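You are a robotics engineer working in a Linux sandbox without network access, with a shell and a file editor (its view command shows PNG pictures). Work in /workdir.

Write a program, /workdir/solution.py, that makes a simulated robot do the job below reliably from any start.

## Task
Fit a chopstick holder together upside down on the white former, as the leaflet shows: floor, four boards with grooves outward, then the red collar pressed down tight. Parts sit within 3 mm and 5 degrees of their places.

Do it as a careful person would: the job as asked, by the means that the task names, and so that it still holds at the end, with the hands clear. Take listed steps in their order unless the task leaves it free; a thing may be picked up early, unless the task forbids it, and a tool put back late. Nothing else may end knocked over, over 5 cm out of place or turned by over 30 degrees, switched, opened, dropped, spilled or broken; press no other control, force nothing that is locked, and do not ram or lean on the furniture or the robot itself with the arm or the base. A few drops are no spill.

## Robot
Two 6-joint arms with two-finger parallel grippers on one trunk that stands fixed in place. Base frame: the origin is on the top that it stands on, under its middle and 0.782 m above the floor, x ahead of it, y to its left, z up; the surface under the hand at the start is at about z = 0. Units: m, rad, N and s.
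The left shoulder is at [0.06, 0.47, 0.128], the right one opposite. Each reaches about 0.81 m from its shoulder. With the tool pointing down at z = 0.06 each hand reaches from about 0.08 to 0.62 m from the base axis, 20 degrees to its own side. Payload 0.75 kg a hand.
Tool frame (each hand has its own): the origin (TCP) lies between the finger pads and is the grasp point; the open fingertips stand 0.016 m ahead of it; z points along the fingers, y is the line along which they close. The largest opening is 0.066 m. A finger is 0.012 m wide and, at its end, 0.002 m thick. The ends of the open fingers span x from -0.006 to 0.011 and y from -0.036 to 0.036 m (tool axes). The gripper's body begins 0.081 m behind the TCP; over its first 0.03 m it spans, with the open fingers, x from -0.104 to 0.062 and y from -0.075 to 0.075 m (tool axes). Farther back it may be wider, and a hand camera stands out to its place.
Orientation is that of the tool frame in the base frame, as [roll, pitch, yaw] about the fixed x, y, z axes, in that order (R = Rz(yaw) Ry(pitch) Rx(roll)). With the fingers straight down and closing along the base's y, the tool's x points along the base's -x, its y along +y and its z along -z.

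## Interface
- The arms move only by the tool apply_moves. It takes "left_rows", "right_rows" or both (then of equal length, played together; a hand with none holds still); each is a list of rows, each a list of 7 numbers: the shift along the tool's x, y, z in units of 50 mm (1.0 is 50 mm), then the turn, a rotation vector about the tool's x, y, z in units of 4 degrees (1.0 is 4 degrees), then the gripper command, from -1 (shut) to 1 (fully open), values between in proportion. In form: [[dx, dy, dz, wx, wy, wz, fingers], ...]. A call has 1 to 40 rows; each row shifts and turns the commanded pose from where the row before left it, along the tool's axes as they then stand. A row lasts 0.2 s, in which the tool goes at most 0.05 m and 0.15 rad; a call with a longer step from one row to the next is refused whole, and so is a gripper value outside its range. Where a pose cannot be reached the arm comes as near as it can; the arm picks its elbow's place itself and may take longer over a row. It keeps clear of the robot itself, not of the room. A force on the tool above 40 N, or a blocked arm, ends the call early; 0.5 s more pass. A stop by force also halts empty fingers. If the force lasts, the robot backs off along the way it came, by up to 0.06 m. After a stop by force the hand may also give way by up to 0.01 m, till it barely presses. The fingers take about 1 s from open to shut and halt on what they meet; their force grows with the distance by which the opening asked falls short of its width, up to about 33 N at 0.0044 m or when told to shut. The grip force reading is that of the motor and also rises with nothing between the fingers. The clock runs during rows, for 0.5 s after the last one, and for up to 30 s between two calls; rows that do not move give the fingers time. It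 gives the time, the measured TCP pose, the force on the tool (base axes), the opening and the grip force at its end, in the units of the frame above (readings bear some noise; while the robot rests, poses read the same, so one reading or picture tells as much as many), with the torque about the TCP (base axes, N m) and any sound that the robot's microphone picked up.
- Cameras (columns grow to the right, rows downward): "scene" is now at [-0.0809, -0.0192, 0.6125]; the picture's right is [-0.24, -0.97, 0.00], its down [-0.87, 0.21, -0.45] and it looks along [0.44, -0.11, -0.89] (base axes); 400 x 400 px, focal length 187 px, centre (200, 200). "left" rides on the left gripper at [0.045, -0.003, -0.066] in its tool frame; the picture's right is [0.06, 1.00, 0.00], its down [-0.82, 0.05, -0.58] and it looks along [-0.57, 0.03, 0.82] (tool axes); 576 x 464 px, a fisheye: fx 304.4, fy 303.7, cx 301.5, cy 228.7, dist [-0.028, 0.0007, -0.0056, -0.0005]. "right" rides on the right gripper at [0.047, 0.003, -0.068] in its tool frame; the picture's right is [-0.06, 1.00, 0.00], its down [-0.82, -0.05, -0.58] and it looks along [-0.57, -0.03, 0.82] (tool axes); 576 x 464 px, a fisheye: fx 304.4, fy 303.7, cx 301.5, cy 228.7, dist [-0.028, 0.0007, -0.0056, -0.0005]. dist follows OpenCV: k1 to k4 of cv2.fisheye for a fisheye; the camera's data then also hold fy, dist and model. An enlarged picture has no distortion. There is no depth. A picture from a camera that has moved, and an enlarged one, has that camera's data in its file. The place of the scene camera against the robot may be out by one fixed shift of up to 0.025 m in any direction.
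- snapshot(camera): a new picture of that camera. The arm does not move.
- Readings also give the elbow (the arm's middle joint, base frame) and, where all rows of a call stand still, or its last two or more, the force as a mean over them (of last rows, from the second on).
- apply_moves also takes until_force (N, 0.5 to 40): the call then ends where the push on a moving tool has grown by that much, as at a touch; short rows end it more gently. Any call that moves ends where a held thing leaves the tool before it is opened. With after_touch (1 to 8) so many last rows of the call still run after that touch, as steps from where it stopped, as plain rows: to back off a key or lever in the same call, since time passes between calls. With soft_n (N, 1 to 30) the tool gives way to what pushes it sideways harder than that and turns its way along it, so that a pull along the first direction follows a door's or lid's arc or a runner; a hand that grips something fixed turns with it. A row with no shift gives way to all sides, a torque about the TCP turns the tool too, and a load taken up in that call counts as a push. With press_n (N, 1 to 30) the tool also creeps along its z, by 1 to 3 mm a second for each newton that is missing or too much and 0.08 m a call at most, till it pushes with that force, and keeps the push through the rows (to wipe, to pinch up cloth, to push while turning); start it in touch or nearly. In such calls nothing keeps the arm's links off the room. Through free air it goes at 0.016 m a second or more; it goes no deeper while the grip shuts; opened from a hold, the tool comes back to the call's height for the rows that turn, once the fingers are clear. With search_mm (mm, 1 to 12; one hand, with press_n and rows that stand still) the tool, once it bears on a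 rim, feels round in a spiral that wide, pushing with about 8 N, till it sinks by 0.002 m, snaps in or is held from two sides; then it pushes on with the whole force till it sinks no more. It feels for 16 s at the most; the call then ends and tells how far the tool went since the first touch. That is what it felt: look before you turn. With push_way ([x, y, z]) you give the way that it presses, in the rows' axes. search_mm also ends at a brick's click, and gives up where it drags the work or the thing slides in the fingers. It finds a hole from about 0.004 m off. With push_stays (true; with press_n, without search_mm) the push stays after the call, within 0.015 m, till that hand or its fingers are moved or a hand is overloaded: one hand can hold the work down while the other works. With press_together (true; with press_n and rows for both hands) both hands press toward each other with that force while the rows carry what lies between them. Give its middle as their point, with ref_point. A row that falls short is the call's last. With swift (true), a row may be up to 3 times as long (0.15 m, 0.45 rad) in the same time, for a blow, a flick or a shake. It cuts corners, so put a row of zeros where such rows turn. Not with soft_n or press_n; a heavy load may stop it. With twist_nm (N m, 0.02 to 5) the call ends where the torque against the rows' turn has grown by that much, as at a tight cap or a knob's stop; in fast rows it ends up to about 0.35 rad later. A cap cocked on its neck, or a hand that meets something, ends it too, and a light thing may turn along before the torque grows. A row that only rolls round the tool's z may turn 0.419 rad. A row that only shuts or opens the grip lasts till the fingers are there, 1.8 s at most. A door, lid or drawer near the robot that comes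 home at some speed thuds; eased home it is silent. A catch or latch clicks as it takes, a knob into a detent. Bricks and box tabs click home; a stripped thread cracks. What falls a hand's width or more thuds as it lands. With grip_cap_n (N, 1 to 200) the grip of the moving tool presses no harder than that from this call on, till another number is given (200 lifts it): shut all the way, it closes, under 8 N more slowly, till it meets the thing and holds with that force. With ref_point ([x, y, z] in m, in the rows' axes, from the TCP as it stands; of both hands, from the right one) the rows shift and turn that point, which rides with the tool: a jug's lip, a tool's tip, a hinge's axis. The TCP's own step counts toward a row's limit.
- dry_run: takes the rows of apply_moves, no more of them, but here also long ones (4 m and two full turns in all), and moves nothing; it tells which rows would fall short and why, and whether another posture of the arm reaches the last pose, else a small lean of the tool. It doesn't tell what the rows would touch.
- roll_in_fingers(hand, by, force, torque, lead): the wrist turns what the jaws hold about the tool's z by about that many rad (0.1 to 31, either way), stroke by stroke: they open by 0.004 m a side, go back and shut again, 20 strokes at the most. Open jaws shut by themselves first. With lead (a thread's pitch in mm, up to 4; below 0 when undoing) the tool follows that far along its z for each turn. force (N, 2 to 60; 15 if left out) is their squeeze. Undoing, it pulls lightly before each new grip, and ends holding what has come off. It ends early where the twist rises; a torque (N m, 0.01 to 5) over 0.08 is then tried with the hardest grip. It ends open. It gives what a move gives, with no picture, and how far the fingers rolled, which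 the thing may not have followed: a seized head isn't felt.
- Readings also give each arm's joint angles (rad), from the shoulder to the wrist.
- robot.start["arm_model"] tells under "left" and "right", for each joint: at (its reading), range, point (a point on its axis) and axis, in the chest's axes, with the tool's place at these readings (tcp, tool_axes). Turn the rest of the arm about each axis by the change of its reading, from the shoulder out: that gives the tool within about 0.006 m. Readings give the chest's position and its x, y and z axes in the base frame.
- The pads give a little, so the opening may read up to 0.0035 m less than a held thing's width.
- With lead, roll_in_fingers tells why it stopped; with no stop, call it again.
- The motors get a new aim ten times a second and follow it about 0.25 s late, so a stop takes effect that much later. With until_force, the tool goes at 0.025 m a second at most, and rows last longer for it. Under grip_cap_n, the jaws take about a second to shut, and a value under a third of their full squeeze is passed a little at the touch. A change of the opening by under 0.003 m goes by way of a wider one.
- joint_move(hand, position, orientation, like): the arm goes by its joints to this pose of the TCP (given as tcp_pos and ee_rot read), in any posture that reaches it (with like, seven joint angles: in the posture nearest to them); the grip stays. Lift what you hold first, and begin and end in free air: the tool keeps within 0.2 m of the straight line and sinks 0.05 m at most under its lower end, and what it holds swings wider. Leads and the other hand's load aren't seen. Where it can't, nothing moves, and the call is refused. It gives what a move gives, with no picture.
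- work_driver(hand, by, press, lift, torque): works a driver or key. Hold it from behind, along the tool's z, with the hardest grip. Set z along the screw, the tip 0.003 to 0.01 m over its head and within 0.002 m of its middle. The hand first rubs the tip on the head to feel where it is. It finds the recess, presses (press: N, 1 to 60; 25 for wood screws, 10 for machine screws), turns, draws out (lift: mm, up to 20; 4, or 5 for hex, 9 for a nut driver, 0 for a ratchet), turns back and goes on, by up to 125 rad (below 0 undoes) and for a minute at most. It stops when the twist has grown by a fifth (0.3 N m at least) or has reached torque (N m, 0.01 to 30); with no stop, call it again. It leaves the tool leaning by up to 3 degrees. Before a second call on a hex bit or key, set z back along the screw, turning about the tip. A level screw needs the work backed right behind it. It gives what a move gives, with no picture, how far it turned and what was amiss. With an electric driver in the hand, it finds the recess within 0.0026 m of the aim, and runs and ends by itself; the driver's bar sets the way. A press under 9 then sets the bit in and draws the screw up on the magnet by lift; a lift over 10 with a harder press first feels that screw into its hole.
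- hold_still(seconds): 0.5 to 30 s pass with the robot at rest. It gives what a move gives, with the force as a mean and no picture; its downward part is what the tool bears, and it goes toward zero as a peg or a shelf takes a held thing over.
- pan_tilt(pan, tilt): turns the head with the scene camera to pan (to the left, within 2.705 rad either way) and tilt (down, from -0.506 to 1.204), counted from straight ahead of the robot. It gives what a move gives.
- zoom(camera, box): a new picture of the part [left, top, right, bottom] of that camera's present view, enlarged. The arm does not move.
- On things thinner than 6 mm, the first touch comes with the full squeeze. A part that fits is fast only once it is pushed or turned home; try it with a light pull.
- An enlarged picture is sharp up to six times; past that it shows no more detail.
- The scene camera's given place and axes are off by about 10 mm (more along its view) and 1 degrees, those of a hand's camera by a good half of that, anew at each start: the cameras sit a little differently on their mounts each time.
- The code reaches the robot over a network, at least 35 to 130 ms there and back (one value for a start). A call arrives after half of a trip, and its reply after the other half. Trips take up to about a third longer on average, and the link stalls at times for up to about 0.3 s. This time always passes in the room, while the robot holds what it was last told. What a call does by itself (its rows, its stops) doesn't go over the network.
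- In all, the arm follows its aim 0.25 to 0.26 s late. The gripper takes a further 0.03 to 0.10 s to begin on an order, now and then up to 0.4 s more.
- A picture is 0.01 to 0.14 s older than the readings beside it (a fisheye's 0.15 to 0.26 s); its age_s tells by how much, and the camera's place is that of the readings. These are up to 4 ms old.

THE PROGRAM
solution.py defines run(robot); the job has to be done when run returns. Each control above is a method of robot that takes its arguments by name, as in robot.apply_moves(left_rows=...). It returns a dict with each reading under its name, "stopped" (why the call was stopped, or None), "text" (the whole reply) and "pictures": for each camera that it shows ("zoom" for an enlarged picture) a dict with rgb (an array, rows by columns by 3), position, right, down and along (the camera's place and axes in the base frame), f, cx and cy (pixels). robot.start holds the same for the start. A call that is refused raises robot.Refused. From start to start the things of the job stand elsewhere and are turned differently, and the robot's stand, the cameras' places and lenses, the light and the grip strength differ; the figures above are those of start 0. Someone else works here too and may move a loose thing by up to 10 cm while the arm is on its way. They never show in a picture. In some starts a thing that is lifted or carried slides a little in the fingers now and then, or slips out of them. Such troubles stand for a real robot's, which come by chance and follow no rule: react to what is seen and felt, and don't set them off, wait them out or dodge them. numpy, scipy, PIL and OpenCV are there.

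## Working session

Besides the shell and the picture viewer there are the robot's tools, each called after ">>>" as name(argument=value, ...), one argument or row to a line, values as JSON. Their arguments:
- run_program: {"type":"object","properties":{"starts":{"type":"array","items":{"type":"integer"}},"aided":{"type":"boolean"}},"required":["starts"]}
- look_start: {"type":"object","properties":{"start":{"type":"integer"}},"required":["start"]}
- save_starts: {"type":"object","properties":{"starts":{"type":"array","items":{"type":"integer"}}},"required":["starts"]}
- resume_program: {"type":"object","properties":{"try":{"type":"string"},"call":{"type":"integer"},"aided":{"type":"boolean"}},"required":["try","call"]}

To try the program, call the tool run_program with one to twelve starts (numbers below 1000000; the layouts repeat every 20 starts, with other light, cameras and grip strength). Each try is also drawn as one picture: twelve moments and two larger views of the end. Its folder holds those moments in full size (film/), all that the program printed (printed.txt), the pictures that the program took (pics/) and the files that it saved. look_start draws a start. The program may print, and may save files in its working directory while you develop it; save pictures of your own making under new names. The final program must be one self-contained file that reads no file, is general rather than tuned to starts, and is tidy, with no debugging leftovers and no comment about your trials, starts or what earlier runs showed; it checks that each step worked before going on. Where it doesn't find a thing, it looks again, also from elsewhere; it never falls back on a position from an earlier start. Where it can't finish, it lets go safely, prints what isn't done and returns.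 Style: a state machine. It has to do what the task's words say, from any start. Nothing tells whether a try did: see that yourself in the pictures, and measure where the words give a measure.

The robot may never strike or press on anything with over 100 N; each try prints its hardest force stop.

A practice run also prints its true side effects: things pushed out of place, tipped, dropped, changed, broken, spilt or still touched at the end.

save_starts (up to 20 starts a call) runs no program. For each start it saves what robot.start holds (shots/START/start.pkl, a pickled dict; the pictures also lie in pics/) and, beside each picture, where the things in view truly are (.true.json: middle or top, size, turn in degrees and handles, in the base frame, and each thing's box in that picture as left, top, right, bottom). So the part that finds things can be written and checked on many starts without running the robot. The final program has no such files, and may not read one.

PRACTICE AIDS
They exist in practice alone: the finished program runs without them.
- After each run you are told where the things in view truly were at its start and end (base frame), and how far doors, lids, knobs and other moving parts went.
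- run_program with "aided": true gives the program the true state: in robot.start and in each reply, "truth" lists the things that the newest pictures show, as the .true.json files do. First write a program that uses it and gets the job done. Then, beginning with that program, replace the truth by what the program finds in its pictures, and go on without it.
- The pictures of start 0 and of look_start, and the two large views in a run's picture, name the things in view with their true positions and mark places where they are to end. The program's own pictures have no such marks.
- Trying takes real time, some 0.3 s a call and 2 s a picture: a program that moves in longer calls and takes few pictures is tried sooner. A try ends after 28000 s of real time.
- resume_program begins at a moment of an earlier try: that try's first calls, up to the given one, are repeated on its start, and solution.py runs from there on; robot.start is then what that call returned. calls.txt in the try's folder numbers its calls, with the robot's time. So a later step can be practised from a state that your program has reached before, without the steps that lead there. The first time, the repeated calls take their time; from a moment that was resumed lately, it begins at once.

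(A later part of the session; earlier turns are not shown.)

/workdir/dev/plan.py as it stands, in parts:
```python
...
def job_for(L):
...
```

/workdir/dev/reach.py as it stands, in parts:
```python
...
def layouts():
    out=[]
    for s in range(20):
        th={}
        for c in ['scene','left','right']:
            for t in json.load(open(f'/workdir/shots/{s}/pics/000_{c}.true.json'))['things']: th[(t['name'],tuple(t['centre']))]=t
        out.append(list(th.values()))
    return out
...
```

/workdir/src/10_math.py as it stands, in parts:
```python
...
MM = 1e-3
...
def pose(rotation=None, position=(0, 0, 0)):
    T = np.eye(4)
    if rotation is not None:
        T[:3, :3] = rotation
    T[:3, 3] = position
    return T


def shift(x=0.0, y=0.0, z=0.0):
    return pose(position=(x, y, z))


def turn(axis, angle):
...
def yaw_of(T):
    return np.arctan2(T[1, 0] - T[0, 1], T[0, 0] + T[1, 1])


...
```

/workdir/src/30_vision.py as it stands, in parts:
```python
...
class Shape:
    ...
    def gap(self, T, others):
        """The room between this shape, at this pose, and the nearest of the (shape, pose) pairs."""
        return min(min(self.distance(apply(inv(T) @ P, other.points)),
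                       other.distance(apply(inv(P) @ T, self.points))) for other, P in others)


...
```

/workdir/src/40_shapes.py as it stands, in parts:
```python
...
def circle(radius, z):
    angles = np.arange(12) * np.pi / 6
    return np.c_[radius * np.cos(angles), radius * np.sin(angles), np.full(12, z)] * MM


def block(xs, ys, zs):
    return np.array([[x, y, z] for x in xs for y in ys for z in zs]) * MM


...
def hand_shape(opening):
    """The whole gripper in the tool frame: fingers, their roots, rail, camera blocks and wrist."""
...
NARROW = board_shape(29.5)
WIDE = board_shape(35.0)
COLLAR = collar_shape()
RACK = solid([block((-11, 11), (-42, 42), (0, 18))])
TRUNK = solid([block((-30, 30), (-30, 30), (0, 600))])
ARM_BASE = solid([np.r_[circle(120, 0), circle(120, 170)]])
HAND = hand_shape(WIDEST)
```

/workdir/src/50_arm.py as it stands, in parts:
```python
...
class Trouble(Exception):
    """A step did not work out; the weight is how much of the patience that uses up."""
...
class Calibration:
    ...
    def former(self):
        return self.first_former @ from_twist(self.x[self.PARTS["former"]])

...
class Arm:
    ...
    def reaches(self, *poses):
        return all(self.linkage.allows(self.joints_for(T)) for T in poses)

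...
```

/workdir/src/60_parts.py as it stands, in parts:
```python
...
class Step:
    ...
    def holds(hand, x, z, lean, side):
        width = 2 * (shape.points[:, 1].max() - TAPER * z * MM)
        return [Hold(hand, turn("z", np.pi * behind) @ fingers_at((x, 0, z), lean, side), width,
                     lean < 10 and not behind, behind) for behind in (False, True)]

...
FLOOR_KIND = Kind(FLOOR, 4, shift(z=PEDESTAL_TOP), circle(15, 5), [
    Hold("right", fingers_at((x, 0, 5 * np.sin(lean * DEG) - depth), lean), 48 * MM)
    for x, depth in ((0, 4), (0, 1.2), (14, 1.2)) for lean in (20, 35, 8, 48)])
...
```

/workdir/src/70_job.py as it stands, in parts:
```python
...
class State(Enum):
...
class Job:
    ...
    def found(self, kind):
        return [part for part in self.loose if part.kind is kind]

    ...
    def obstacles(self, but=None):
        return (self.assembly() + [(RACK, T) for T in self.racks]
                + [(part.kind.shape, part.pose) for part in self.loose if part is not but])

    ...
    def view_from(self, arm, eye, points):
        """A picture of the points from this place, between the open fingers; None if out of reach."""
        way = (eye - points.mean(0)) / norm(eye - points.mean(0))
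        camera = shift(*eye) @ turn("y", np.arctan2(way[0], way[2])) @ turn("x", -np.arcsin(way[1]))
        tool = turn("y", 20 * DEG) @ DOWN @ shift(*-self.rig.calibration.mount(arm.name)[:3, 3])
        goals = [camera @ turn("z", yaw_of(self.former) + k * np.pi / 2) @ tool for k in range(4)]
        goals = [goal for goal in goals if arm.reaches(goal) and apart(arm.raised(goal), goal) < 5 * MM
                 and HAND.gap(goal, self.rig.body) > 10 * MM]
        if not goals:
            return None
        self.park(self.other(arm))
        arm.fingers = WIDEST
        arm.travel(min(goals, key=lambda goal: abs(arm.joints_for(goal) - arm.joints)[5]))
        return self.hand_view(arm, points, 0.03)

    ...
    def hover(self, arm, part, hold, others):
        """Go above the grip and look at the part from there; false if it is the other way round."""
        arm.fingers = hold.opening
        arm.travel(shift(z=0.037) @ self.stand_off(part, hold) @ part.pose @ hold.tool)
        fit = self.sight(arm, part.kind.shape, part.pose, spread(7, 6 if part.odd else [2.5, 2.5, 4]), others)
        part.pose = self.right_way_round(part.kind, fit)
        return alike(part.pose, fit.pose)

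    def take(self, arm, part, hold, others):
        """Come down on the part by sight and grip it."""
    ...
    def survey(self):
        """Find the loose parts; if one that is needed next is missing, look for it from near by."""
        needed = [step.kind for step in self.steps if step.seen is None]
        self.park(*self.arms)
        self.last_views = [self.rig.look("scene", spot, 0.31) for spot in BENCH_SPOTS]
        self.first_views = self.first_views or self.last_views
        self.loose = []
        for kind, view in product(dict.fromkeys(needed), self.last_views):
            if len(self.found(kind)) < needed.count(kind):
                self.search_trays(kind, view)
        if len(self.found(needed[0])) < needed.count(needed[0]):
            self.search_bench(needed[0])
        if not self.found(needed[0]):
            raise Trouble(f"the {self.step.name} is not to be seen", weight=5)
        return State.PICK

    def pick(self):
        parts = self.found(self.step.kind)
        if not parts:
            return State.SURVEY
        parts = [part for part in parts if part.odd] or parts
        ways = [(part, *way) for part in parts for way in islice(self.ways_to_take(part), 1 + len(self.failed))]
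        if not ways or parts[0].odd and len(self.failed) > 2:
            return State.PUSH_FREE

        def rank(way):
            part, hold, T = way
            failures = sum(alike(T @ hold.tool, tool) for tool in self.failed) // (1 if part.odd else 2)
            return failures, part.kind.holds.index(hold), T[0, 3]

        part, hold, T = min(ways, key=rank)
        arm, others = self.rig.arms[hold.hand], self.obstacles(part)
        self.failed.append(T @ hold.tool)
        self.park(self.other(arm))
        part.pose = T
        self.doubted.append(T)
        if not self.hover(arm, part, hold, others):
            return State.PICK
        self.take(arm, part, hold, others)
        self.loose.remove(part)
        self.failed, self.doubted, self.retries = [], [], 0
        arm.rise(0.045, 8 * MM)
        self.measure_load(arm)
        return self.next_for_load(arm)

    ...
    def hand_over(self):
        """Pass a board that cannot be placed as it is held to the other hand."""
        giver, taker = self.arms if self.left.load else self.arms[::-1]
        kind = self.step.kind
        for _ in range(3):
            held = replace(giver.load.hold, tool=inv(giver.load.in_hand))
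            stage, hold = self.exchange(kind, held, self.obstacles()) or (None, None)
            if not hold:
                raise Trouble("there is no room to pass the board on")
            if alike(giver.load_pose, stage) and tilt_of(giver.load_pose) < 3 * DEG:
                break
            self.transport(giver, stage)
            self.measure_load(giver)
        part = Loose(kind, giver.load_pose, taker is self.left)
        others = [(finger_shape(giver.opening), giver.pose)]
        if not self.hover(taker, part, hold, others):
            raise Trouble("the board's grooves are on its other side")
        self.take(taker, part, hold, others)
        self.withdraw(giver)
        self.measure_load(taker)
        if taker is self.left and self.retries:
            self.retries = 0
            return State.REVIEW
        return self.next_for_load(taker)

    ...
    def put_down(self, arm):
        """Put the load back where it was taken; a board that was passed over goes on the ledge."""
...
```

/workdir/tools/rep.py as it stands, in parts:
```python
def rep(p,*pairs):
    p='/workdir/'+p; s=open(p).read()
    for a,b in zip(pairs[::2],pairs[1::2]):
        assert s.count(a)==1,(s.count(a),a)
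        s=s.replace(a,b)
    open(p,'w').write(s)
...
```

```bash
cd /workdir; cat dev/plan.py dev/hooks.py dev/inject.py dev/lib.py tools/sum.sh tools/build.sh tools/rep.py dev/show.py
```

```text
"""offline Job with true layouts"""
from reach import *
class Fake:
    Refused=KeyError
    def __init__(s): s.start=d
def job_for(L):
    j=Job(Fake()); j.calibrated=set(j.arms)
    for t in L:
        c=t['centre']; yaw=t['turn']*DEG if 'turn' in t else next(v for k,v in t.items() if 'yaw' in k or 'turn' in k)*DEG if any('yaw' in k or 'turn' in k for k in t) else 0
        if t['name']=='gluing former': j.former=shift(c[0],c[1])@turn('z',yaw+np.pi/2)
        if 'side board' in t['name']:
            T=shift(c[0],c[1],.009)@turn('z',yaw-np.pi/2); j.loose.append(Loose(NARROW_KIND if 'narrow' in t['name'] else WIDE_KIND,T,False)); j.racks.append(T)
        if t['name']=='floor piece': j.loose.append(Loose(FLOOR_KIND,shift(c[0],c[1],.025)@turn('z',yaw),False))
        if 'collar' in t['name']: j.loose.append(Loose(COLLAR_KIND,shift(c[0],c[1],.009)@turn('z',yaw),False))
    return j
if __name__=='__main__':
  for s,L in enumerate(layouts()):
    j=job_for(L); out=[]; t0=time.time()
    if j.former is None: print(s,'no former'); continue
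    for step in j.steps:
        parts=sorted([p for p in j.loose if p.kind is step.kind],key=lambda p:p.pose[1,3])
        ways=[(p,*w) for p in parts for w in islice(j.ways_to_take(p),1)]
        if not ways: out.append('NONE(%d)'%len(parts)); step.seen=step.seat; continue
        p,h,T=ways[0]; j.loose.remove(p); o=f'{h.hand[0]}{step.kind.holds.index(h)}'
        if not h.can_place:
            S,h2=j.exchange(step.kind,h,j.obstacles()); o+='@%d'%next(i for i,P in enumerate(HAND_OVER_STAGES) if alike(P@turn('z',np.pi*h.behind),S))
        out.append(o); step.seen=step.seat
    print(s,j.former[:2,3],out,'%.1fs'%(time.time()-t0))


# ---- development hooks
import pickle as _pk, time as _tm
np.set_printoptions(suppress=True, linewidth=200, precision=2)
_LOG=[]; _MOVES=[]; _TRUTH=[]
def sh(T):
    v=to_twist(T); return '['+' '.join('%.1f'%a for a in v[:3]*1e3)+' | '+' '.join('%.1f'%a for a in np.degrees(v[3:]))+']'
def _name(shape):
    return next((k for k,v in globals().items() if v is shape),'fingers')
_look=Rig.look
def _look2(self,camera,*a,**k):
    v=_look(self,camera,*a,**k); v.n=len(_LOG)
    _LOG.append(dict(truth=_TRUTH[-1],cam=camera,call=self.robot._n,f=v.f,cx=v.centre[0]+.5,cy=v.centre[1]+.5,pose=v.pose.copy(),joints=v.joints,fits=[],tag=getattr(self,'tag',''),x=self.calibration.x.copy(),mounts=self.calibration.mounts,former=self.calibration.former,
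       state={k:w for k,w in self.state.items() if k not in('pictures','text')}))
    return v
Rig.look=_look2
_find=View.find
def _find2(self,shape,expected,sigma,others=(),pivot=None,**k):
    f=_find(self,shape,expected,sigma,others,pivot,**k)
    _LOG[self.n]['fits'].append(dict(shape=_name(shape),expected=expected,sigma=sigma,others=[(_name(s),T) for s,T in others],pivot=pivot,pose=self.pose.copy(),in_camera=f.in_camera,support=f.support,information=f.information,mask=np.packbits(self.masked)))
    print('    . pic',self.n,self.camera,_name(shape),'sup %.2f'%f.support,'d',sh(inv(expected)@f.pose))
    return f
View.find=_find2
_send=Arm.send
def _send2(self,*a,**k):
    q0=self.joints; a0=self.linkage.joints(self.aim)
    try: r=_send(self,*a,**k)
    except Trouble:
        print('    ! call',self.rig.robot._n,self.name,'at',sh(self.pose),[l for l in self.rig.state['text'].split('\n') if not l.startswith(('t:','left_','right_','chest','head'))]); raise
    st=self.rig.state
    if self.rig.tag=='press_collar': print('    press z %.1f aim %.1f'%(apply(self.pose,FINGERTIP)[2]*1e3,(self.aim[2,3]-self.read_pose()[2,3])*1e3),self.reading('ft_force'),self.opening)
    _MOVES.append(dict(hand=self.name,call=self.rig.robot._n,q0=q0,a0=a0,aims=np.array([self.linkage.joints(T) for T in a[0]]),a1=self.linkage.joints(self.aim),q1=self.joints,force=self.reading('ft_force'),opening=self.opening,tag=getattr(self.rig,'tag','')))
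    extra=[l for l in st['text'].split('\n') if not any(l.startswith(w) for w in('t:','left_','right_','chest','head','left joints','right joints'))]
    if r or extra: print('    ! call',self.rig.robot._n,self.name,r,extra)
    return r
Arm.send=_send2
_settle=Arm.settle
def _settle2(self,goal,points=(FINGERTIP,),*a,**k):
    n=self.rig.robot._n; o=self.off(goal,points); r=_settle(self,goal,points,*a,**k)
    print('    ~ settle',self.name,'%.1f -> %.1f in %d'%(o*1e3,self.off(goal,points)*1e3,self.rig.robot._n-n),'call',self.rig.robot._n); return r
Arm.settle=_settle2
_grip=Arm.grip
def _grip2(self,*a,**k):
    T=self.pose; r=_grip(self,*a,**k)
    print('    # grip',self.name,'%.1f'%(self.opening*1e3),'F',self.reading('grasp_force'),'moved',sh(inv(T)@self.pose),'call',self.rig.robot._n); return r
Arm.grip=_grip2
def _wrap_state(name):
    f=getattr(Job,name)
    def g(self):
        self.rig.tag=name; print('>>',name,self.step.name if self.step else '','call',self.rig.robot._n,'pic',len(_LOG),'t',self.rig.state['t'])
        try: return f(self)
        finally:
            if name=='review': print('   REVIEW',' '.join('[%.1f %.1f %.1f|%.1f %.1f %.1f]'%(*(s.miss[:3]*1e3),*np.degrees(s.miss[3:])) for s in self.steps if s.seen is not None))
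            if name=='gauge_collar': print('   GAUGE centre %.2f'%(apply(self.collar.seen,COLLAR.middle)[2]*1e3),np.degrees(self.collar.miss[3:]),[t.get('centre') for t in _TRUTH[-1] if 'collar' in t['name']])
            if name=='survey': print('   LOOSE',[(_name(p.kind.shape),sh(p.pose),bool(p.odd)) for p in self.loose])
    setattr(Job,name,g)
for _s in State:
    _wrap_state(_s.name.lower())
_ml=Job.measure_load
def _ml2(self,arm,*a):
    A=arm.load.in_hand; _ml(self,arm,*a); B=arm.load.in_hand
    d=apply(inv(B),FINGERTIP)-apply(inv(A),FINGERTIP); r=to_twist(inv(A)@B)[3:]
    if norm(d)>2.5e-3 or norm(r)>2.5*DEG: print('   SLID',_name(arm.load.shape),'pic',len(_LOG)-1,d*1e3,np.degrees(r),'tips now',apply(inv(B),FINGERTIP)*1e3)
Job.measure_load=_ml2
_loc=Job.locate
def _loc2(self,arm):
    F=_loc(self,arm); print('    = held vs seat',sh(inv(F@self.step.seat)@arm.load_pose),arm.reading('ft_force')); return F
Job.locate=_loc2
_run=run
def run(robot):
    t=_tm.process_time()
    z=robot.zoom
    def zoom(**k):
        r=z(**k); _TRUTH.append(r.get('truth') or []); return r
    robot.zoom=zoom
    import sys; sys.stdout=open('out.txt','w',buffering=1)
    try: _run(robot)
    finally:
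        _pk.dump(_LOG,open('views.pkl','wb')); _pk.dump(_MOVES,open('moves.pkl','wb')); print('cpu %.0f s, %d pictures'%(_tm.process_time()-t,len(_LOG)))


# ---- fault injection: drop each part once
_send3=Arm.send; _INJ=dict(rng=None,left=None,done=set(),job=None)
_pick=Job.pick
def _pick2(self):
    _INJ['job']=self
    if _INJ['rng'] is None: _INJ['rng']=np.random.default_rng(int(abs(self.rig.calibration.mounts['scene'][:3,3]).sum()*1e7))
    r=_INJ['rng']
    if self.step.name not in _INJ['done'] and _INJ['left'] is None:
        _INJ['done'].add(self.step.name)
        far={'floor':.35,'collar':.55,'right narrow board':.3}.get(self.step.name,.7)
        _INJ['left']=r.uniform(.02,.045) if r.random()<.4 else r.uniform(.045,far)
    return _pick(self)
Job.pick=_pick2
def _send4(self,aims,*a,**k):
    job=_INJ['job']
    if self.load and _INJ['left'] is not None and self.fingers==0 and sum(bool(x.load) for x in job.arms)==1:
        P=self.aim
        for i,T in enumerate(aims):
            _INJ['left']-=apart(P,T) if i else 0; P=T
            if _INJ['left']<0:
                _INJ['left']=None; _send3(self,aims[:i+1],0)
                print('INJECT',job.step.name,self.rig.tag,self.name,sh(self.load_pose),'call',self.rig.robot._n,'pic',len(_LOG))
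                self.fingers=min(WIDEST,self.opening+.005); _send3(self,aims[i+1:i+2],2); _send3(self,[shift(z=z)@self.aim for z in (.01,.02,.03,.04)],2); self.fingers=0; _send3(self,[],2)
                raise Trouble('injected drop')
    return _send3(self,aims,*a,**k)
Arm.send=_send4
MOST_TROUBLES=16
_survey=Job.survey
def _survey2(self):
    try: r=_survey(self); _INJ['miss']=0; return r
    except Trouble:
        return State.FINISH
Job.survey=_survey2
import sys,glob,pickle,time,json
sys.path[:0]=['/workdir/tools']
from vl import mont
for _f in sorted(glob.glob('/workdir/src/[0-9]*.py')): exec(compile(open(_f).read(),_f,'exec'))
np.set_printoptions(suppress=True,linewidth=200,precision=2)
def sh(T):
    v=to_twist(T); return ' '.join('%7.2f'%a for a in np.r_[v[:3]*1e3,np.degrees(v[3:])])
def camT(p):
    R=np.c_[p['right'],p['down'],p['along']]; u,_,v=np.linalg.svd(R); return pose(u@v,p['position'])
def toolT(st,h): return pose(Rotation.from_euler('xyz',st[h+'_ee_rot']).as_matrix(),st[h+'_tcp_pos'])
def draw(view,shape,Tc,others=(),im=None,s=2,col=(0,255,0),most=200):
    if im is None: im=cv2.resize(view.rgb,None,fx=s,fy=s,interpolation=cv2.INTER_CUBIC)
    u=view.pixels(apply(Tc,shape.points[view.visible(shape,Tc,others,most)]))
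    for q in u: cv2.circle(im,tuple(int(x) for x in np.round(((q+.5)*s-.5)*8)),8*s,col,-1,cv2.LINE_AA,3)
    return im
def fit_geometry(build,g,views,Ts,fixed=(),reaches=(8,6,5,4,3,3,2),extra=None):
    """build(**g mm) -> (edges, lines, pieces)"""
    names=[k for k in g if k not in fixed]; g=dict(g)
    for r in reaches:
        S=Shape(*build(**g)); E=np.array(list(build(**g)[0])+list(build(**g)[1]),float)
        s=norm(S.points-E[S.owner,0],axis=1)/norm(E[S.owner,1]-E[S.owner,0],axis=1)
        dP=[]
        for k in names:
            b=build(**{**g,k:g[k]+1e-3}); d=(np.array(list(b[0])+list(b[1]),float)-E)/1e-3
            dP.append(d[S.owner,0]*(1-s[:,None])+d[S.owner,1]*s[:,None])
        dP=np.array(dP); A=[];y=[];w=[]
        for i,(v,T) in enumerate(zip(views,Ts)):
            idx=v.visible(S,T,(),500); u,n,_=v.normals(T,S.points[idx],S.ways[idx]); o,c=v.edge_offsets(u,n,S.dark[idx],r)
            J=v.jacobian(T,S.points[idx],n); a=np.zeros((len(idx),len(names)+6*len(views)))
            a[:,:len(names)]=np.einsum('kij,ij->ik',dP[:,idx],J[:,:3]); a[:,len(names)+6*i:len(names)+6*i+6]=J*[1e-3,1e-3,1e-3,.02,.02,.02]
            A.append(a);y.append(o);w.append(np.clip(c/.025-.4,0,1))
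        A=np.vstack(A);y=np.concatenate(y);w=np.concatenate(w); x=np.zeros(A.shape[1])
        for _ in range(10):
            W=w/(1+((y-A@x)/(r/3))**2); x=np.linalg.solve(A.T@(A*W[:,None])+np.eye(len(x))*.3,A.T@(W*y))
        for k,d in zip(names,x): g[k]+=d
        Ts=[T@from_twist(x[len(names)+6*i:len(names)+6*i+6]*[1e-3,1e-3,1e-3,.02,.02,.02]) for i,T in enumerate(Ts)]
    print({k:round(float(v),2) for k,v in g.items()},'med',np.median(abs(y-A@x)[w>.5]).round(2))
    return g,Ts
from PIL import Image
def load(run):
    run=run if run.startswith("/") else "/workdir/runs/"+run.replace("runs/","")
    log=pickle.load(open(run+'/views.pkl','rb')); fs=sorted(glob.glob(run+'/pics/*_zoom.png'),key=lambda f:int(f.split('/')[-1].split('_')[0]))
    for e,f in zip(log,fs): e['file']=f
    return log
def view_of(e):
    rgb=np.array(Image.open(e['file']).convert('RGB')) if 'png' not in e else cv2.imdecode(e['png'],1)
    return View(dict(rgb=rgb,f=e['f'],cx=e['cx'],cy=e['cy']),e['pose'],e['cam'],e['joints'])
#!/bin/bash
# sum.sh RUNPREFIX : short account of each try
for d in /workdir/runs/$1*; do echo "== $(basename $d): $(grep '^>>' $d/out.txt | awk '{printf "%s ", $2}' | sed 's/place_//g; s/review/r/g; s/lean_board/L/g; s/hand_over/H/g; s/calibrate/C/g; s/survey/S/g; s/pick/P/g;s/press_collar/press/g;s/gauge_collar/G/g;s/recover/REC/g')"
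grep -E 'Trouble|SLID|^    !|INJECT|Not in place|fitted together' $d/out.txt | cut -c1-${2:-170}; grep GAUGE $d/out.txt | cut -c16-22 | tr -d "\n"; tail -1 $d/out.txt; done
#!/bin/bash
# build.sh [extra files...]  -> solution.py
cd /workdir; cat src/[0-9]*.py "$@" > solution.py; python3 -m py_compile solution.py && wc -l solution.py
def rep(p,*pairs):
    p='/workdir/'+p; s=open(p).read()
    for a,b in zip(pairs[::2],pairs[1::2]):
        assert s.count(a)==1,(s.count(a),a)
        s=s.replace(a,b)
    open(p,'w').write(s)
def between(p,a,b,new):
    p='/workdir/'+p; s=open(p).read(); assert s.count(a)==1,a; i=s.index(a); j=s.index(b,i); open(p,'w').write(s[:i]+new+s[j:])
"""show.py RUN idx-expr cols size : pictures with fitted (green) and expected (red) edges"""
import sys; sys.path.insert(0,'/workdir/dev')
from lib import *
log=load(sys.argv[1]); idx=list(eval(sys.argv[2])); ims=[]; labs=[]
for i in idx:
    e=log[i]; v=view_of(e); im=cv2.resize(v.rgb,None,fx=2,fy=2,interpolation=cv2.INTER_CUBIC); lab=f"{i%len(log)} {e['cam']} {e['tag']}"
    bestf={}
    for f in e['fits']:
        if f['shape']!='fingers' and f['support']>=bestf.get(f['shape'],f)['support']: bestf[f['shape']]=f
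    for f in bestf.values():
        v.pose=f['pose']; v.masked=np.unpackbits(f['mask'])[:v.masked.size].reshape(v.masked.shape)
        oth=[(globals()[n],T) for n,T in f['others'] if n!='fingers']
        if len(sys.argv)<=5: draw(v,globals()[f['shape']],f['in_camera'],oth,im,col=(0,255,255) if f['shape']=='FORMER' else (0,255,0),most=120)
        lab+=' %.2f'%f['support']
    ims.append(im); labs.append(lab)
mont(ims,int(sys.argv[3]),int(sys.argv[4]),labels=labs)
```

```bash
cd /workdir/dev; sed -i "s/o+='@%d'%next(i for i,P in enumerate(HAND_OVER_STAGES) if alike(P@turn('z',np.pi\*h.behind),S))/o+='@%d'%next((i for i,P in enumerate(HAND_OVER_STAGES) if alike(P@turn('z',np.pi*h.behind),S)),-1)/" plan.py; python3 plan.py; cat reach.py | head -30
```

```text
0 [ 0.33 -0.15] ['r0', 'r0', 'l4@0', 'l4@0', 'l4@0', 'r0'] 0.6s
1 [ 0.33 -0.15] ['r0', 'r0', 'l4@0', 'l4@0', 'l4@0', 'r0'] 0.6s
2 [ 0.33 -0.15] ['r0', 'r0', 'r40@-1', 'l4@0', 'l4@0', 'r0'] 1.4s
3 no former
4 [ 0.33 -0.15] ['r0', 'r0', 'r32@-1', 'l4@0', 'l4@0', 'r0'] 1.6s
5 no former
6 no former
7 no former
8 [ 0.28 -0.1 ] ['r0', 'r0', 'l4@0', 'l6@0', 'l4@0', 'NONE(1)'] 0.6s
9 [ 0.33 -0.05] ['r0', 'r0', 'l4@0', 'l6@0', 'l4@0', 'r0'] 0.6s
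10 [ 0.33 -0.15] ['r0', 'r0', 'l4@0', 'l4@0', 'l4@0', 'r0'] 0.6s
11 [ 0.33 -0.15] ['r0', 'r0', 'l4@0', 'l4@0', 'l4@0', 'r0'] 0.6s
12 [ 0.28 -0.1 ] ['r0', 'r0', 'l4@0', 'l6@0', 'l4@0', 'r0'] 0.6s
13 [ 0.33 -0.15] ['r0', 'r0', 'l4@0', 'l6@0', 'l4@0', 'r0'] 0.6s
14 [ 0.28 -0.1 ] ['r0', 'r0', 'l4@0', 'l6@0', 'l4@0', 'r0'] 0.6s
15 [ 0.33 -0.1 ] ['r0', 'r0', 'l4@0', 'l4@0', 'l4@0', 'r0'] 0.6s
16 [ 0.33 -0.15] ['r0', 'r0', 'l4@0', 'l4@0', 'l4@0', 'r1'] 0.7s
17 [ 0.33 -0.15] ['r0', 'r0', 'l4@0', 'l4@0', 'l4@0', 'NONE(1)'] 0.6s
18 [ 0.28 -0.1 ] ['r0', 'r0', 'l4@0', 'l6@0', 'l4@0', 'r0'] 0.6s
19 [ 0.33 -0.2 ] ['r0', 'r0', 'l4@0', 'l6@0', 'l4@0', 'r0'] 0.6s
from lib import *
d=pickle.load(open('/workdir/shots/0/start.pkl','rb'))
K={h:Linkage(d['arm_model'][h],np.array(d['chest position'])) for h in HANDS}

def layouts():
    out=[]
    for s in range(20):
        th={}
        for c in ['scene','left','right']:
            for t in json.load(open(f'/workdir/shots/{s}/pics/000_{c}.true.json'))['things']: th[(t['name'],tuple(t['centre']))]=t
        out.append(list(th.values()))
    return out
# tool in board frame
def grip(z,tilt,cam,depth=0): return shift(z=z)@turn('y',tilt*DEG)@turn('z',0 if cam<0 else np.pi)@DOWN@shift(-FINGERTIP[0],0,-FINGERTIP[2]+depth)
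if __name__=='__main__':
    GL=grip(.075,62,-1,.006); GR=grip(.103,-12,1); Q=[]
    for th in layouts():
        for t in th:
            if 'side board' in t['name'] and t['centre'][1]>0:
                B=shift(*t['centre'][:2],.009)@turn('z',(t['yaw']-90)*DEG)
                for dz in (0,.07): Q.append(K['left'].joints(shift(z=dz)@B@GL))
    Q=np.degrees(Q); print(Q.min(0),Q.max(0))
    for az in (120,135,150,165):
        B=shift(.21,0,.05)@turn('z',az*DEG); print(az,np.degrees(K['left'].joints(B@GL)),np.degrees(K['right'].joints(shift(z=.035)@B@GR)),apply(B@GL,(0,0,-.2)))
```

```bash
cd /workdir/dev; cat > /tmp/why.py <<'E'
import sys; sys.path.insert(0,'/workdir/dev')
from plan import *
Ls=layouts()
for s in (2,4,8,17,16,12,9):
    j=job_for(Ls[s])
    print('layout',s,j.former[:2,3])
    for part in j.loose:
        kind=part.kind; others=j.obstacles(part)
        if kind is FLOOR_KIND: continue
        hold=kind.holds[4] if kind.is_board and part.pose[1,3]>-0.1 else kind.holds[0]
        for k in range(kind.symmetry):
            T=part.pose@turn('z',2*np.pi*k/kind.symmetry); tool=T@hold.tool; arm=j.rig.arms[hold.hand]
            tools=[shift(z=z)@tool for z in (0,.015,.03,.05)]
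            H=hand_shape(hold.opening)
            print('  ',{NARROW:'narrow',WIDE:'wide',COLLAR:'collar'}[kind.shape],part.pose[:2,3],'yaw %.0f'%np.degrees(yaw_of(T)),hold.hand,'reach',arm.reaches(*tools),'others %.1f'%(min(H.gap(t,others) for t in tools)*1e3),'body',[round(min(H.gap(t,[b]) for t in tools)*1e3,1) for b in j.rig.body])
E
python3 /tmp/why.py
```

```text
layout 2 [ 0.33 -0.15]
   narrow [0.23 0.09] yaw -174 left reach True others 46.9 body [np.float64(-7.1), np.float64(154.9), np.float64(261.3)]
   narrow [ 0.39 -0.34] yaw 178 right reach True others 75.9 body [np.float64(258.0), np.float64(546.7), np.float64(130.2)]
   wide [0.39 0.11] yaw -174 left reach True others -12.1 body [np.float64(96.3), np.float64(157.5), np.float64(256.4)]
   wide [0.31 0.1 ] yaw -174 left reach True others -5.0 body [np.float64(38.0), np.float64(147.4), np.float64(247.2)]
   collar [ 0.24 -0.4 ] yaw 82 right reach True others 28.0 body [np.float64(204.5), np.float64(595.5), np.float64(13.0)]
   collar [ 0.24 -0.4 ] yaw -98 right reach True others 70.2 body [np.float64(255.0), np.float64(667.7), np.float64(-55.2)]
layout 4 [ 0.33 -0.15]
   narrow [0.26 0.09] yaw -175 left reach True others 46.7 body [np.float64(-2.8), np.float64(146.1), np.float64(258.7)]
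   narrow [ 0.43 -0.32] yaw -180 right reach True others 69.5 body [np.float64(282.4), np.float64(534.0), np.float64(178.6)]
   wide [0.41 0.11] yaw -175 left reach True others -12.1 body [np.float64(115.2), np.float64(161.4), np.float64(261.0)]
   wide [0.34 0.1 ] yaw -175 left reach True others -4.9 body [np.float64(56.9), np.float64(151.4), np.float64(248.9)]
   collar [ 0.22 -0.33] yaw 0 right reach True others 46.5 body [np.float64(185.0), np.float64(565.5), np.float64(32.7)]
   collar [ 0.22 -0.33] yaw 180 right reach True others 72.9 body [np.float64(160.0), np.float64(533.1), np.float64(-39.3)]
layout 8 [ 0.28 -0.1 ]
   narrow [0.18 0.17] yaw 179 left reach True others 46.8 body [np.float64(40.9), np.float64(68.6), np.float64(392.8)]
   narrow [ 0.38 -0.29] yaw 177 right reach True others 74.0 body [np.float64(255.8), np.float64(498.3), np.float64(132.7)]
   wide [0.34 0.17] yaw 179 left reach True others -12.0 body [np.float64(99.7), np.float64(87.3), np.float64(347.8)]
   wide [0.26 0.17] yaw 179 left reach True others -4.6 body [np.float64(73.4), np.float64(70.6), np.float64(370.3)]
   collar [ 0.17 -0.3 ] yaw 143 right reach True others 52.0 body [np.float64(136.8), np.float64(356.6), np.float64(-15.3)]
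   collar [ 0.17 -0.3 ] yaw -37 right reach True others 50.6 body [np.float64(218.0), np.float64(428.4), np.float64(-20.0)]
layout 17 [ 0.33 -0.15]
   narrow [0.3 0.1] yaw -176 left reach True others 46.9 body [np.float64(32.7), np.float64(144.6), np.float64(257.1)]
   narrow [ 0.4  -0.34] yaw 177 right reach True others 74.0 body [np.float64(274.8), np.float64(541.7), np.float64(144.8)]
   wide [0.46 0.11] yaw -176 left reach True others -11.8 body [np.float64(150.8), np.float64(168.7), np.float64(269.5)]
   wide [0.38 0.1 ] yaw -176 left reach True others -4.7 body [np.float64(91.7), np.float64(155.8), np.float64(258.9)]
   collar [ 0.22 -0.39] yaw 121 right reach True others 51.0 body [np.float64(229.7), np.float64(575.7), np.float64(-36.7)]
   collar [ 0.22 -0.39] yaw -59 right reach True others 40.5 body [np.float64(300.1), np.float64(647.9), np.float64(-31.1)]
layout 16 [ 0.33 -0.15]
   narrow [0.24 0.08] yaw -178 left reach True others 47.2 body [np.float64(-0.1), np.float64(144.6), np.float64(274.2)]
   narrow [ 0.42 -0.33] yaw -180 right reach True others 74.0 body [np.float64(275.8), np.float64(550.8), np.float64(169.6)]
   wide [0.4  0.09] yaw -178 left reach True others -12.4 body [np.float64(104.0), np.float64(164.1), np.float64(256.4)]
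   wide [0.32 0.09] yaw -178 left reach True others -4.6 body [np.float64(45.5), np.float64(153.1), np.float64(252.9)]
   collar [ 0.22 -0.37] yaw 108 right reach True others 38.5 body [np.float64(222.1), np.float64(613.2), np.float64(-16.3)]
   collar [ 0.22 -0.37] yaw -72 right reach True others 70.6 body [np.float64(288.9), np.float64(685.4), np.float64(-38.9)]
layout 12 [ 0.28 -0.1 ]
   narrow [0.21 0.17] yaw -180 left reach True others 47.0 body [np.float64(42.0), np.float64(76.1), np.float64(374.9)]
   narrow [ 0.35 -0.29] yaw -179 right reach True others 74.8 body [np.float64(222.7), np.float64(523.9), np.float64(116.7)]
   wide [0.37 0.17] yaw -180 left reach True others -12.0 body [np.float64(96.0), np.float64(94.2), np.float64(330.1)]
   wide [0.29 0.17] yaw -180 left reach True others -4.6 body [np.float64(96.0), np.float64(78.2), np.float64(352.9)]
   collar [ 0.12 -0.28] yaw -174 right reach True others 77.8 body [np.float64(138.1), np.float64(506.8), np.float64(-37.2)]
   collar [ 0.12 -0.28] yaw 6 right reach True others 37.4 body [np.float64(138.5), np.float64(504.9), np.float64(11.8)]
layout 9 [ 0.33 -0.05]
   narrow [0.26 0.2 ] yaw -179 left reach True others 47.1 body [np.float64(78.1), np.float64(51.6), np.float64(380.5)]
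   narrow [ 0.43 -0.22] yaw -179 right reach True others 69.5 body [np.float64(281.6), np.float64(454.5), np.float64(194.0)]
   wide [0.42 0.2 ] yaw -179 left reach True others -12.0 body [np.float64(118.1), np.float64(102.0), np.float64(334.9)]
   wide [0.34 0.2 ] yaw -179 left reach True others -4.6 body [np.float64(117.5), np.float64(67.0), np.float64(357.3)]
   collar [ 0.22 -0.22] yaw 11 right reach True others 20.1 body [np.float64(130.0), np.float64(467.9), np.float64(92.9)]
   collar [ 0.22 -0.22] yaw -169 right reach True others 71.4 body [np.float64(99.3), np.float64(461.4), np.float64(29.7)]
```

```bash
cd /workdir; python3 - <<'E'
import sys; sys.path.insert(0,'tools')
from rep import *
rep('src/40_shapes.py','block((-30, 30), (-30, 30), (0, 600))','block((-20, 20), (-20, 20), (0, 600))','np.r_[circle(120, 0), circle(120, 170)]','np.r_[circle(75, 0), circle(75, 170)]')
rep('src/70_job.py','HAND.gap(goal, self.rig.body) > 10 * MM]','HAND.gap(goal, self.rig.body) > 55 * MM]')
E
cd dev; python3 plan.py; ls ../runs | tail -40 | tr '\n' ' '
```

```text
0 [ 0.33 -0.15] ['r0', 'r0', 'l4@0', 'l4@0', 'l4@0', 'r0'] 0.6s
1 [ 0.33 -0.15] ['r0', 'r0', 'l4@0', 'l4@0', 'l4@0', 'r0'] 0.6s
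2 [ 0.33 -0.15] ['r0', 'r0', 'l4@0', 'l4@0', 'l4@0', 'r0'] 0.6s
3 no former
4 [ 0.33 -0.15] ['r0', 'r0', 'l4@0', 'l4@0', 'l4@0', 'r0'] 0.6s
5 no former
6 no former
7 no former
8 [ 0.28 -0.1 ] ['r0', 'r0', 'l4@0', 'l6@0', 'l4@0', 'r0'] 0.6s
9 [ 0.33 -0.05] ['r0', 'r0', 'l4@0', 'l6@0', 'l4@0', 'r0'] 0.6s
10 [ 0.33 -0.15] ['r0', 'r0', 'l4@0', 'l4@0', 'l4@0', 'r0'] 0.6s
11 [ 0.33 -0.15] ['r0', 'r0', 'l4@0', 'l4@0', 'l4@0', 'r0'] 0.6s
12 [ 0.28 -0.1 ] ['r0', 'r0', 'l4@0', 'l6@0', 'l4@0', 'r0'] 0.6s
13 [ 0.33 -0.15] ['r0', 'r0', 'l4@0', 'l6@0', 'l4@0', 'r0'] 0.6s
14 [ 0.28 -0.1 ] ['r0', 'r0', 'l4@0', 'l6@0', 'l4@0', 'r0'] 0.6s
15 [ 0.33 -0.1 ] ['r0', 'r0', 'l4@0', 'l4@0', 'l4@0', 'r0'] 0.6s
16 [ 0.33 -0.15] ['r0', 'r0', 'l4@0', 'l4@0', 'l4@0', 'r0'] 0.6s
17 [ 0.33 -0.15] ['r0', 'r0', 'l4@0', 'l4@0', 'l4@0', 'r0'] 0.6s
18 [ 0.28 -0.1 ] ['r0', 'r0', 'l4@0', 'l6@0', 'l4@0', 'r0'] 0.6s
19 [ 0.33 -0.2 ] ['r0', 'r0', 'l4@0', 'l6@0', 'l4@0', 'r0'] 0.7s
002_start0 003_start7 004_start0 005_start0 005_start1 006_start1 007_start0 008_start0 008_start12 008_start19 008_start7 009_start0 010_start0 011_start1 011_start2 012_start19 012_start2 012_start7 013_start2 014_start2 015_start2 016_start2 016_start7 017_start2 018_start19 018_start3 018_start5 018_start8 019_start104 019_start106 019_start109 019_start110 019_start111 019_start113 019_start114 019_start115 020_start200 020_start201 020_start212 020_start214 
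```

```bash
cd /workdir; python3 - <<'E'
import sys; sys.path.insert(0,'tools')
from rep import *
rep('src/70_job.py',
'''        if not self.found(needed[0]):
            raise Trouble(''','''        if not self.found(needed[0]):
            self.doubted, self.dropped = [], False
            raise Trouble(''',
'''        if not self.hover(arm, part, hold, others):
            return State.PICK
        self.take(arm, part, hold, others)
        self.loose.remove(part)
        self.failed, self.doubted, self.retries = [], [], 0
''','''        as_expected = self.hover(arm, part, hold, others)
        self.doubted = []
        if not as_expected:
            return State.PICK
        self.take(arm, part, hold, others)
        self.loose.remove(part)
        self.failed, self.retries = [], 0
''',
'''            if not hold:
                raise Trouble("there is no room to pass the board on")
''','''            if not hold and held.can_place:
                return State.PLACE_BOARD
            if not hold:
                self.put_down(giver)
                raise Trouble("there is no room to pass the board on")
''')
E
bash tools/build.sh dev/hooks.py dev/inject.py
```

```text
1913 solution.py
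```

>>> run_program(
  starts=[200,201,217,214],
  aided=true,
)

```text
start 200: the program ran to its end; ended at 597 s after 350 calls; force stops 0; side effects: none; picture: runs/021_start200/film.png
truly, at the start (base frame, m): narrow side board middle [0.251, 0.103, 0.068], turned -87.0 degrees; narrow side board middle [0.369, -0.331, 0.068], turned -94.0 degrees; wide side board middle [0.411, 0.112, 0.068], turned -87.0 degrees; wide side board middle [0.331, 0.108, 0.068], turned -87.0 degrees; floor piece middle [0.282, 0.01, 0.028], turned -87.0 degrees; clamping collar middle [0.262, -0.324, 0.018], turned 4.0 degrees; rough wooden holder middle [0.285, 0.27, 0.032], turned -160.0 degrees; rough wooden holder middle [0.37, 0.29, 0.032], turned -162.0 degrees; parts board middle [0.329, 0.062, 0.014], turned -87.0 degrees; gluing former middle [0.325, -0.15, 0.06], turned -90.0 degrees; rough wooden holder middle [0.455, 0.315, 0.032], turned -157.0 degrees; rough wooden holder middle [0.58, 0.25, 0.059], turned -62.0 degrees; rough wooden holder middle [0.35, 0.44, 0.032], turned -110.0 degrees; parts board middle [0.283, -0.361, 0.014], turned -94.0 degrees; holder leaflet middle [0.614, -0.074, 0.133], turned -87.0 degrees; wood chip middle [0.596, 0.379, 0.003], turned -12.0 degrees
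truly, at the end (base frame, m): narrow side board middle [0.249, 0.11, 0.068], turned -88.0 degrees; narrow side board middle [0.369, -0.331, 0.068], turned -94.0 degrees; wide side board middle [0.409, 0.115, 0.068], turned -88.0 degrees; wide side board middle [0.329, 0.112, 0.068], turned -88.0 degrees; floor piece middle [0.308, -0.053, 0.008], turned -89.0 degrees; clamping collar middle [0.262, -0.324, 0.018], turned 4.0 degrees; rough wooden holder middle [0.35, 0.44, 0.032], turned -110.0 degrees; grinder switch middle [0.448, -0.596, 0.068], slid to -0.0 (shut 0.0, open 0.012); rough wooden holder middle [0.285, 0.27, 0.032], turned -160.0 degrees; speed dial middle [0.339, -0.618, 0.025], turned to 90.0 degrees (shut 0.0, open 180.0); rough wooden holder middle [0.37, 0.29, 0.032], turned -162.0 degrees; angle grinder middle [0.414, -0.587, 0.034], turned -4.0 degrees; hand brush middle [0.32, 0.63, 0.039], turned -82.0 degrees; parts board middle [0.283, -0.361, 0.014], turned -94.0 degrees; rough wooden holder middle [0.455, 0.315, 0.032], turned -157.0 degrees; mounted sanding disc middle [0.535, -0.522, 0.05], turned -4.0 degrees
truly, parts that move: sanding pad turns from 0 (shut) to 360 (open) degrees: -0 at the start, -0 to -0 on the way, -0 at the end; grinder switch slides from 0 (shut) to 12 (open) mm: -0 at the start, -0 to -0 on the way, -0 at the end; speed dial turns from 0 (shut) to 180 (open) degrees: 90 at the start, 90 to 90 on the way, 90 at the end

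start 201: the program ran to its end; ended at 1403 s after 734 calls; force stops 0; side effects: none; picture: runs/021_start201/film.png
truly, at the start (base frame, m): narrow side board middle [0.257, 0.096, 0.068], turned -89.0 degrees; narrow side board middle [0.357, -0.314, 0.068], turned -86.0 degrees; wide side board middle [0.417, 0.098, 0.068], turned -89.0 degrees; wide side board middle [0.337, 0.097, 0.068], turned -89.0 degrees; floor piece middle [0.284, 0.001, 0.028], turned -89.0 degrees; clamping collar middle [0.26, -0.42, 0.018], turned -93.0 degrees; gluing former middle [0.325, -0.15, 0.06], turned -90.0 degrees; parts board middle [0.333, 0.052, 0.014], turned -89.0 degrees; rough wooden holder middle [0.285, 0.27, 0.032], turned -160.0 degrees; rough wooden holder middle [0.37, 0.29, 0.032], turned -162.0 degrees; holder leaflet middle [0.594, -0.076, 0.133], turned -86.0 degrees; rough wooden holder middle [0.455, 0.315, 0.032], turned -157.0 degrees; rough wooden holder middle [0.58, 0.25, 0.059], turned -62.0 degrees; parts board middle [0.276, -0.355, 0.014], turned -86.0 degrees; rough wooden holder middle [0.35, 0.44, 0.032], turned -110.0 degrees; rough wooden holder middle [0.525, -0.381, 0.059], turned -82.0 degrees
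truly, at the end (base frame, m): narrow side board middle [0.257, 0.096, 0.068], turned -89.0 degrees; narrow side board middle [0.357, -0.314, 0.068], turned -86.0 degrees; wide side board middle [0.417, 0.098, 0.068], turned -89.0 degrees; wide side board middle [0.337, 0.097, 0.068], turned -89.0 degrees; floor piece middle [0.363, -0.061, 0.009], turned 90.0 degrees; clamping collar middle [0.26, -0.42, 0.018], turned -93.0 degrees; rough wooden holder middle [0.35, 0.44, 0.032], turned -110.0 degrees; grinder switch middle [0.448, -0.596, 0.068], slid to -0.0 (shut 0.0, open 0.012); rough wooden holder middle [0.285, 0.27, 0.032], turned -160.0 degrees; speed dial middle [0.339, -0.618, 0.025], turned to 90.0 degrees (shut 0.0, open 180.0); rough wooden holder middle [0.37, 0.29, 0.032], turned -162.0 degrees; angle grinder middle [0.414, -0.587, 0.034], turned -4.0 degrees; hand brush middle [0.32, 0.63, 0.039], turned -82.0 degrees; parts board middle [0.276, -0.355, 0.014], turned -86.0 degrees; rough wooden holder middle [0.455, 0.315, 0.032], turned -157.0 degrees; mounted sanding disc middle [0.535, -0.522, 0.05], turned -4.0 degrees
truly, parts that move: grinder switch slides from 0 (shut) to 12 (open) mm: -0 at the start, -0 to -0 on the way, -0 at the end; sanding pad turns from 0 (shut) to 360 (open) degrees: -0 at the start, -0 to -0 on the way, -0 at the end; speed dial turns from 0 (shut) to 180 (open) degrees: 90 at the start, 90 to 90 on the way, 90 at the end

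start 217: the program ran to its end; ended at 581 s after 359 calls; force stops 0; side effects: none; picture: runs/021_start217/film.png
truly, at the start (base frame, m): narrow side board middle [0.303, 0.099, 0.068], turned -86.0 degrees; narrow side board middle [0.402, -0.343, 0.068], turned -93.0 degrees; wide side board middle [0.463, 0.109, 0.068], turned -86.0 degrees; wide side board middle [0.383, 0.104, 0.068], turned -86.0 degrees; floor piece middle [0.334, 0.006, 0.028], turned -86.0 degrees; clamping collar middle [0.222, -0.385, 0.018], turned 121.0 degrees; gluing former middle [0.325, -0.15, 0.06], turned -90.0 degrees; rough wooden holder middle [0.285, 0.27, 0.032], turned -160.0 degrees; rough wooden holder middle [0.37, 0.29, 0.032], turned -162.0 degrees; parts board middle [0.381, 0.059, 0.014], turned -86.0 degrees; rough wooden holder middle [0.455, 0.315, 0.032], turned -157.0 degrees; parts board middle [0.316, -0.374, 0.014], turned -93.0 degrees; rough wooden holder middle [0.58, 0.25, 0.059], turned -62.0 degrees; rough wooden holder middle [0.35, 0.44, 0.032], turned -110.0 degrees; holder leaflet middle [0.623, -0.06, 0.133], turned -90.0 degrees; rough wooden holder middle [0.525, -0.381, 0.059], turned -82.0 degrees
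truly, at the end (base frame, m): narrow side board middle [0.303, 0.099, 0.068], turned -86.0 degrees; narrow side board middle [0.402, -0.343, 0.068], turned -93.0 degrees; wide side board middle [0.463, 0.109, 0.068], turned -86.0 degrees; wide side board middle [0.383, 0.104, 0.068], turned -86.0 degrees; floor piece middle [0.35, -0.06, 0.009], turned 90.0 degrees; clamping collar middle [0.222, -0.385, 0.018], turned 121.0 degrees; rough wooden holder middle [0.35, 0.44, 0.032], turned -110.0 degrees; grinder switch middle [0.448, -0.596, 0.068], slid to -0.0 (shut 0.0, open 0.012); speed dial middle [0.339, -0.618, 0.025], turned to 90.0 degrees (shut 0.0, open 180.0); rough wooden holder middle [0.285, 0.27, 0.032], turned -160.0 degrees; angle grinder middle [0.414, -0.587, 0.034], turned -4.0 degrees; rough wooden holder middle [0.37, 0.29, 0.032], turned -162.0 degrees; parts board middle [0.316, -0.374, 0.014], turned -93.0 degrees; hand brush middle [0.32, 0.63, 0.039], turned -82.0 degrees; mounted sanding disc middle [0.535, -0.522, 0.05], turned -4.0 degrees; rough wooden holder middle [0.455, 0.315, 0.032], turned -157.0 degrees
truly, parts that move: grinder switch slides from 0 (shut) to 12 (open) mm: -0 at the start, -0 to -0 on the way, -0 at the end; sanding pad turns from 0 (shut) to 360 (open) degrees: -0 at the start, -0 to -0 on the way, -0 at the end; speed dial turns from 0 (shut) to 180 (open) degrees: 90 at the start, 90 to 90 on the way, 90 at the end

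start 214: the program ran to its end; ended at 1027 s after 515 calls; force stops 0; side effects: none; picture: runs/021_start214/film.png
truly, at the start (base frame, m): narrow side board middle [0.252, 0.145, 0.068], turned -91.0 degrees; narrow side board middle [0.383, -0.263, 0.068], turned -90.0 degrees; wide side board middle [0.412, 0.142, 0.068], turned -91.0 degrees; wide side board middle [0.332, 0.144, 0.068], turned -91.0 degrees; floor piece middle [0.276, 0.05, 0.028], turned -91.0 degrees; clamping collar middle [0.175, -0.264, 0.018], turned -83.0 degrees; gluing former middle [0.275, -0.1, 0.06], turned -90.0 degrees; holder leaflet middle [0.57, -0.015, 0.133], turned -92.0 degrees; rough wooden holder middle [0.235, 0.32, 0.032], turned -160.0 degrees; parts board middle [0.327, 0.099, 0.014], turned -91.0 degrees; rough wooden holder middle [0.32, 0.34, 0.032], turned -162.0 degrees; rough wooden holder middle [0.405, 0.365, 0.032], turned -157.0 degrees; parts board middle [0.299, -0.298, 0.014], turned -90.0 degrees; rough wooden holder middle [0.53, 0.3, 0.059], turned -62.0 degrees; rough wooden holder middle [0.475, -0.331, 0.059], turned -82.0 degrees; rough wooden holder middle [0.3, 0.49, 0.032], turned -110.0 degrees
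truly, at the end (base frame, m): narrow side board middle [0.256, 0.21, 0.045], turned 89.0 degrees; narrow side board middle [0.275, -0.13, 0.073], turned 0.0 degrees; wide side board middle [0.412, 0.142, 0.068], turned -91.0 degrees; wide side board middle [0.332, 0.144, 0.068], turned -91.0 degrees; floor piece middle [0.275, -0.1, 0.116], turned -90.0 degrees; clamping collar middle [0.175, -0.265, 0.018], turned -83.0 degrees; grinder switch middle [0.398, -0.546, 0.068], slid to -0.0 (shut 0.0, open 0.012); rough wooden holder middle [0.32, 0.34, 0.032], turned -162.0 degrees; speed dial middle [0.289, -0.568, 0.025], turned to 90.0 degrees (shut 0.0, open 180.0); rough wooden holder middle [0.235, 0.32, 0.032], turned -160.0 degrees; angle grinder middle [0.364, -0.537, 0.034], turned -4.0 degrees; rough wooden holder middle [0.3, 0.49, 0.032], turned -110.0 degrees; rough wooden holder middle [0.405, 0.365, 0.032], turned -157.0 degrees; sanding pad middle [0.485, -0.483, 0.049], turned to -0.0 degrees (shut 0.0, open 360.0); mounted sanding disc middle [0.485, -0.472, 0.05], turned -4.0 degrees; rough wooden holder middle [0.475, -0.331, 0.059], turned -82.0 degrees
truly, parts that move: grinder switch slides from 0 (shut) to 12 (open) mm: -0 at the start, -0 to -0 on the way, -0 at the end; sanding pad turns from 0 (shut) to 360 (open) degrees: -0 at the start, -0 to -0 on the way, -0 at the end; speed dial turns from 0 (shut) to 180 (open) degrees: 90 at the start, 90 to 90 on the way, 90 at the end
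```

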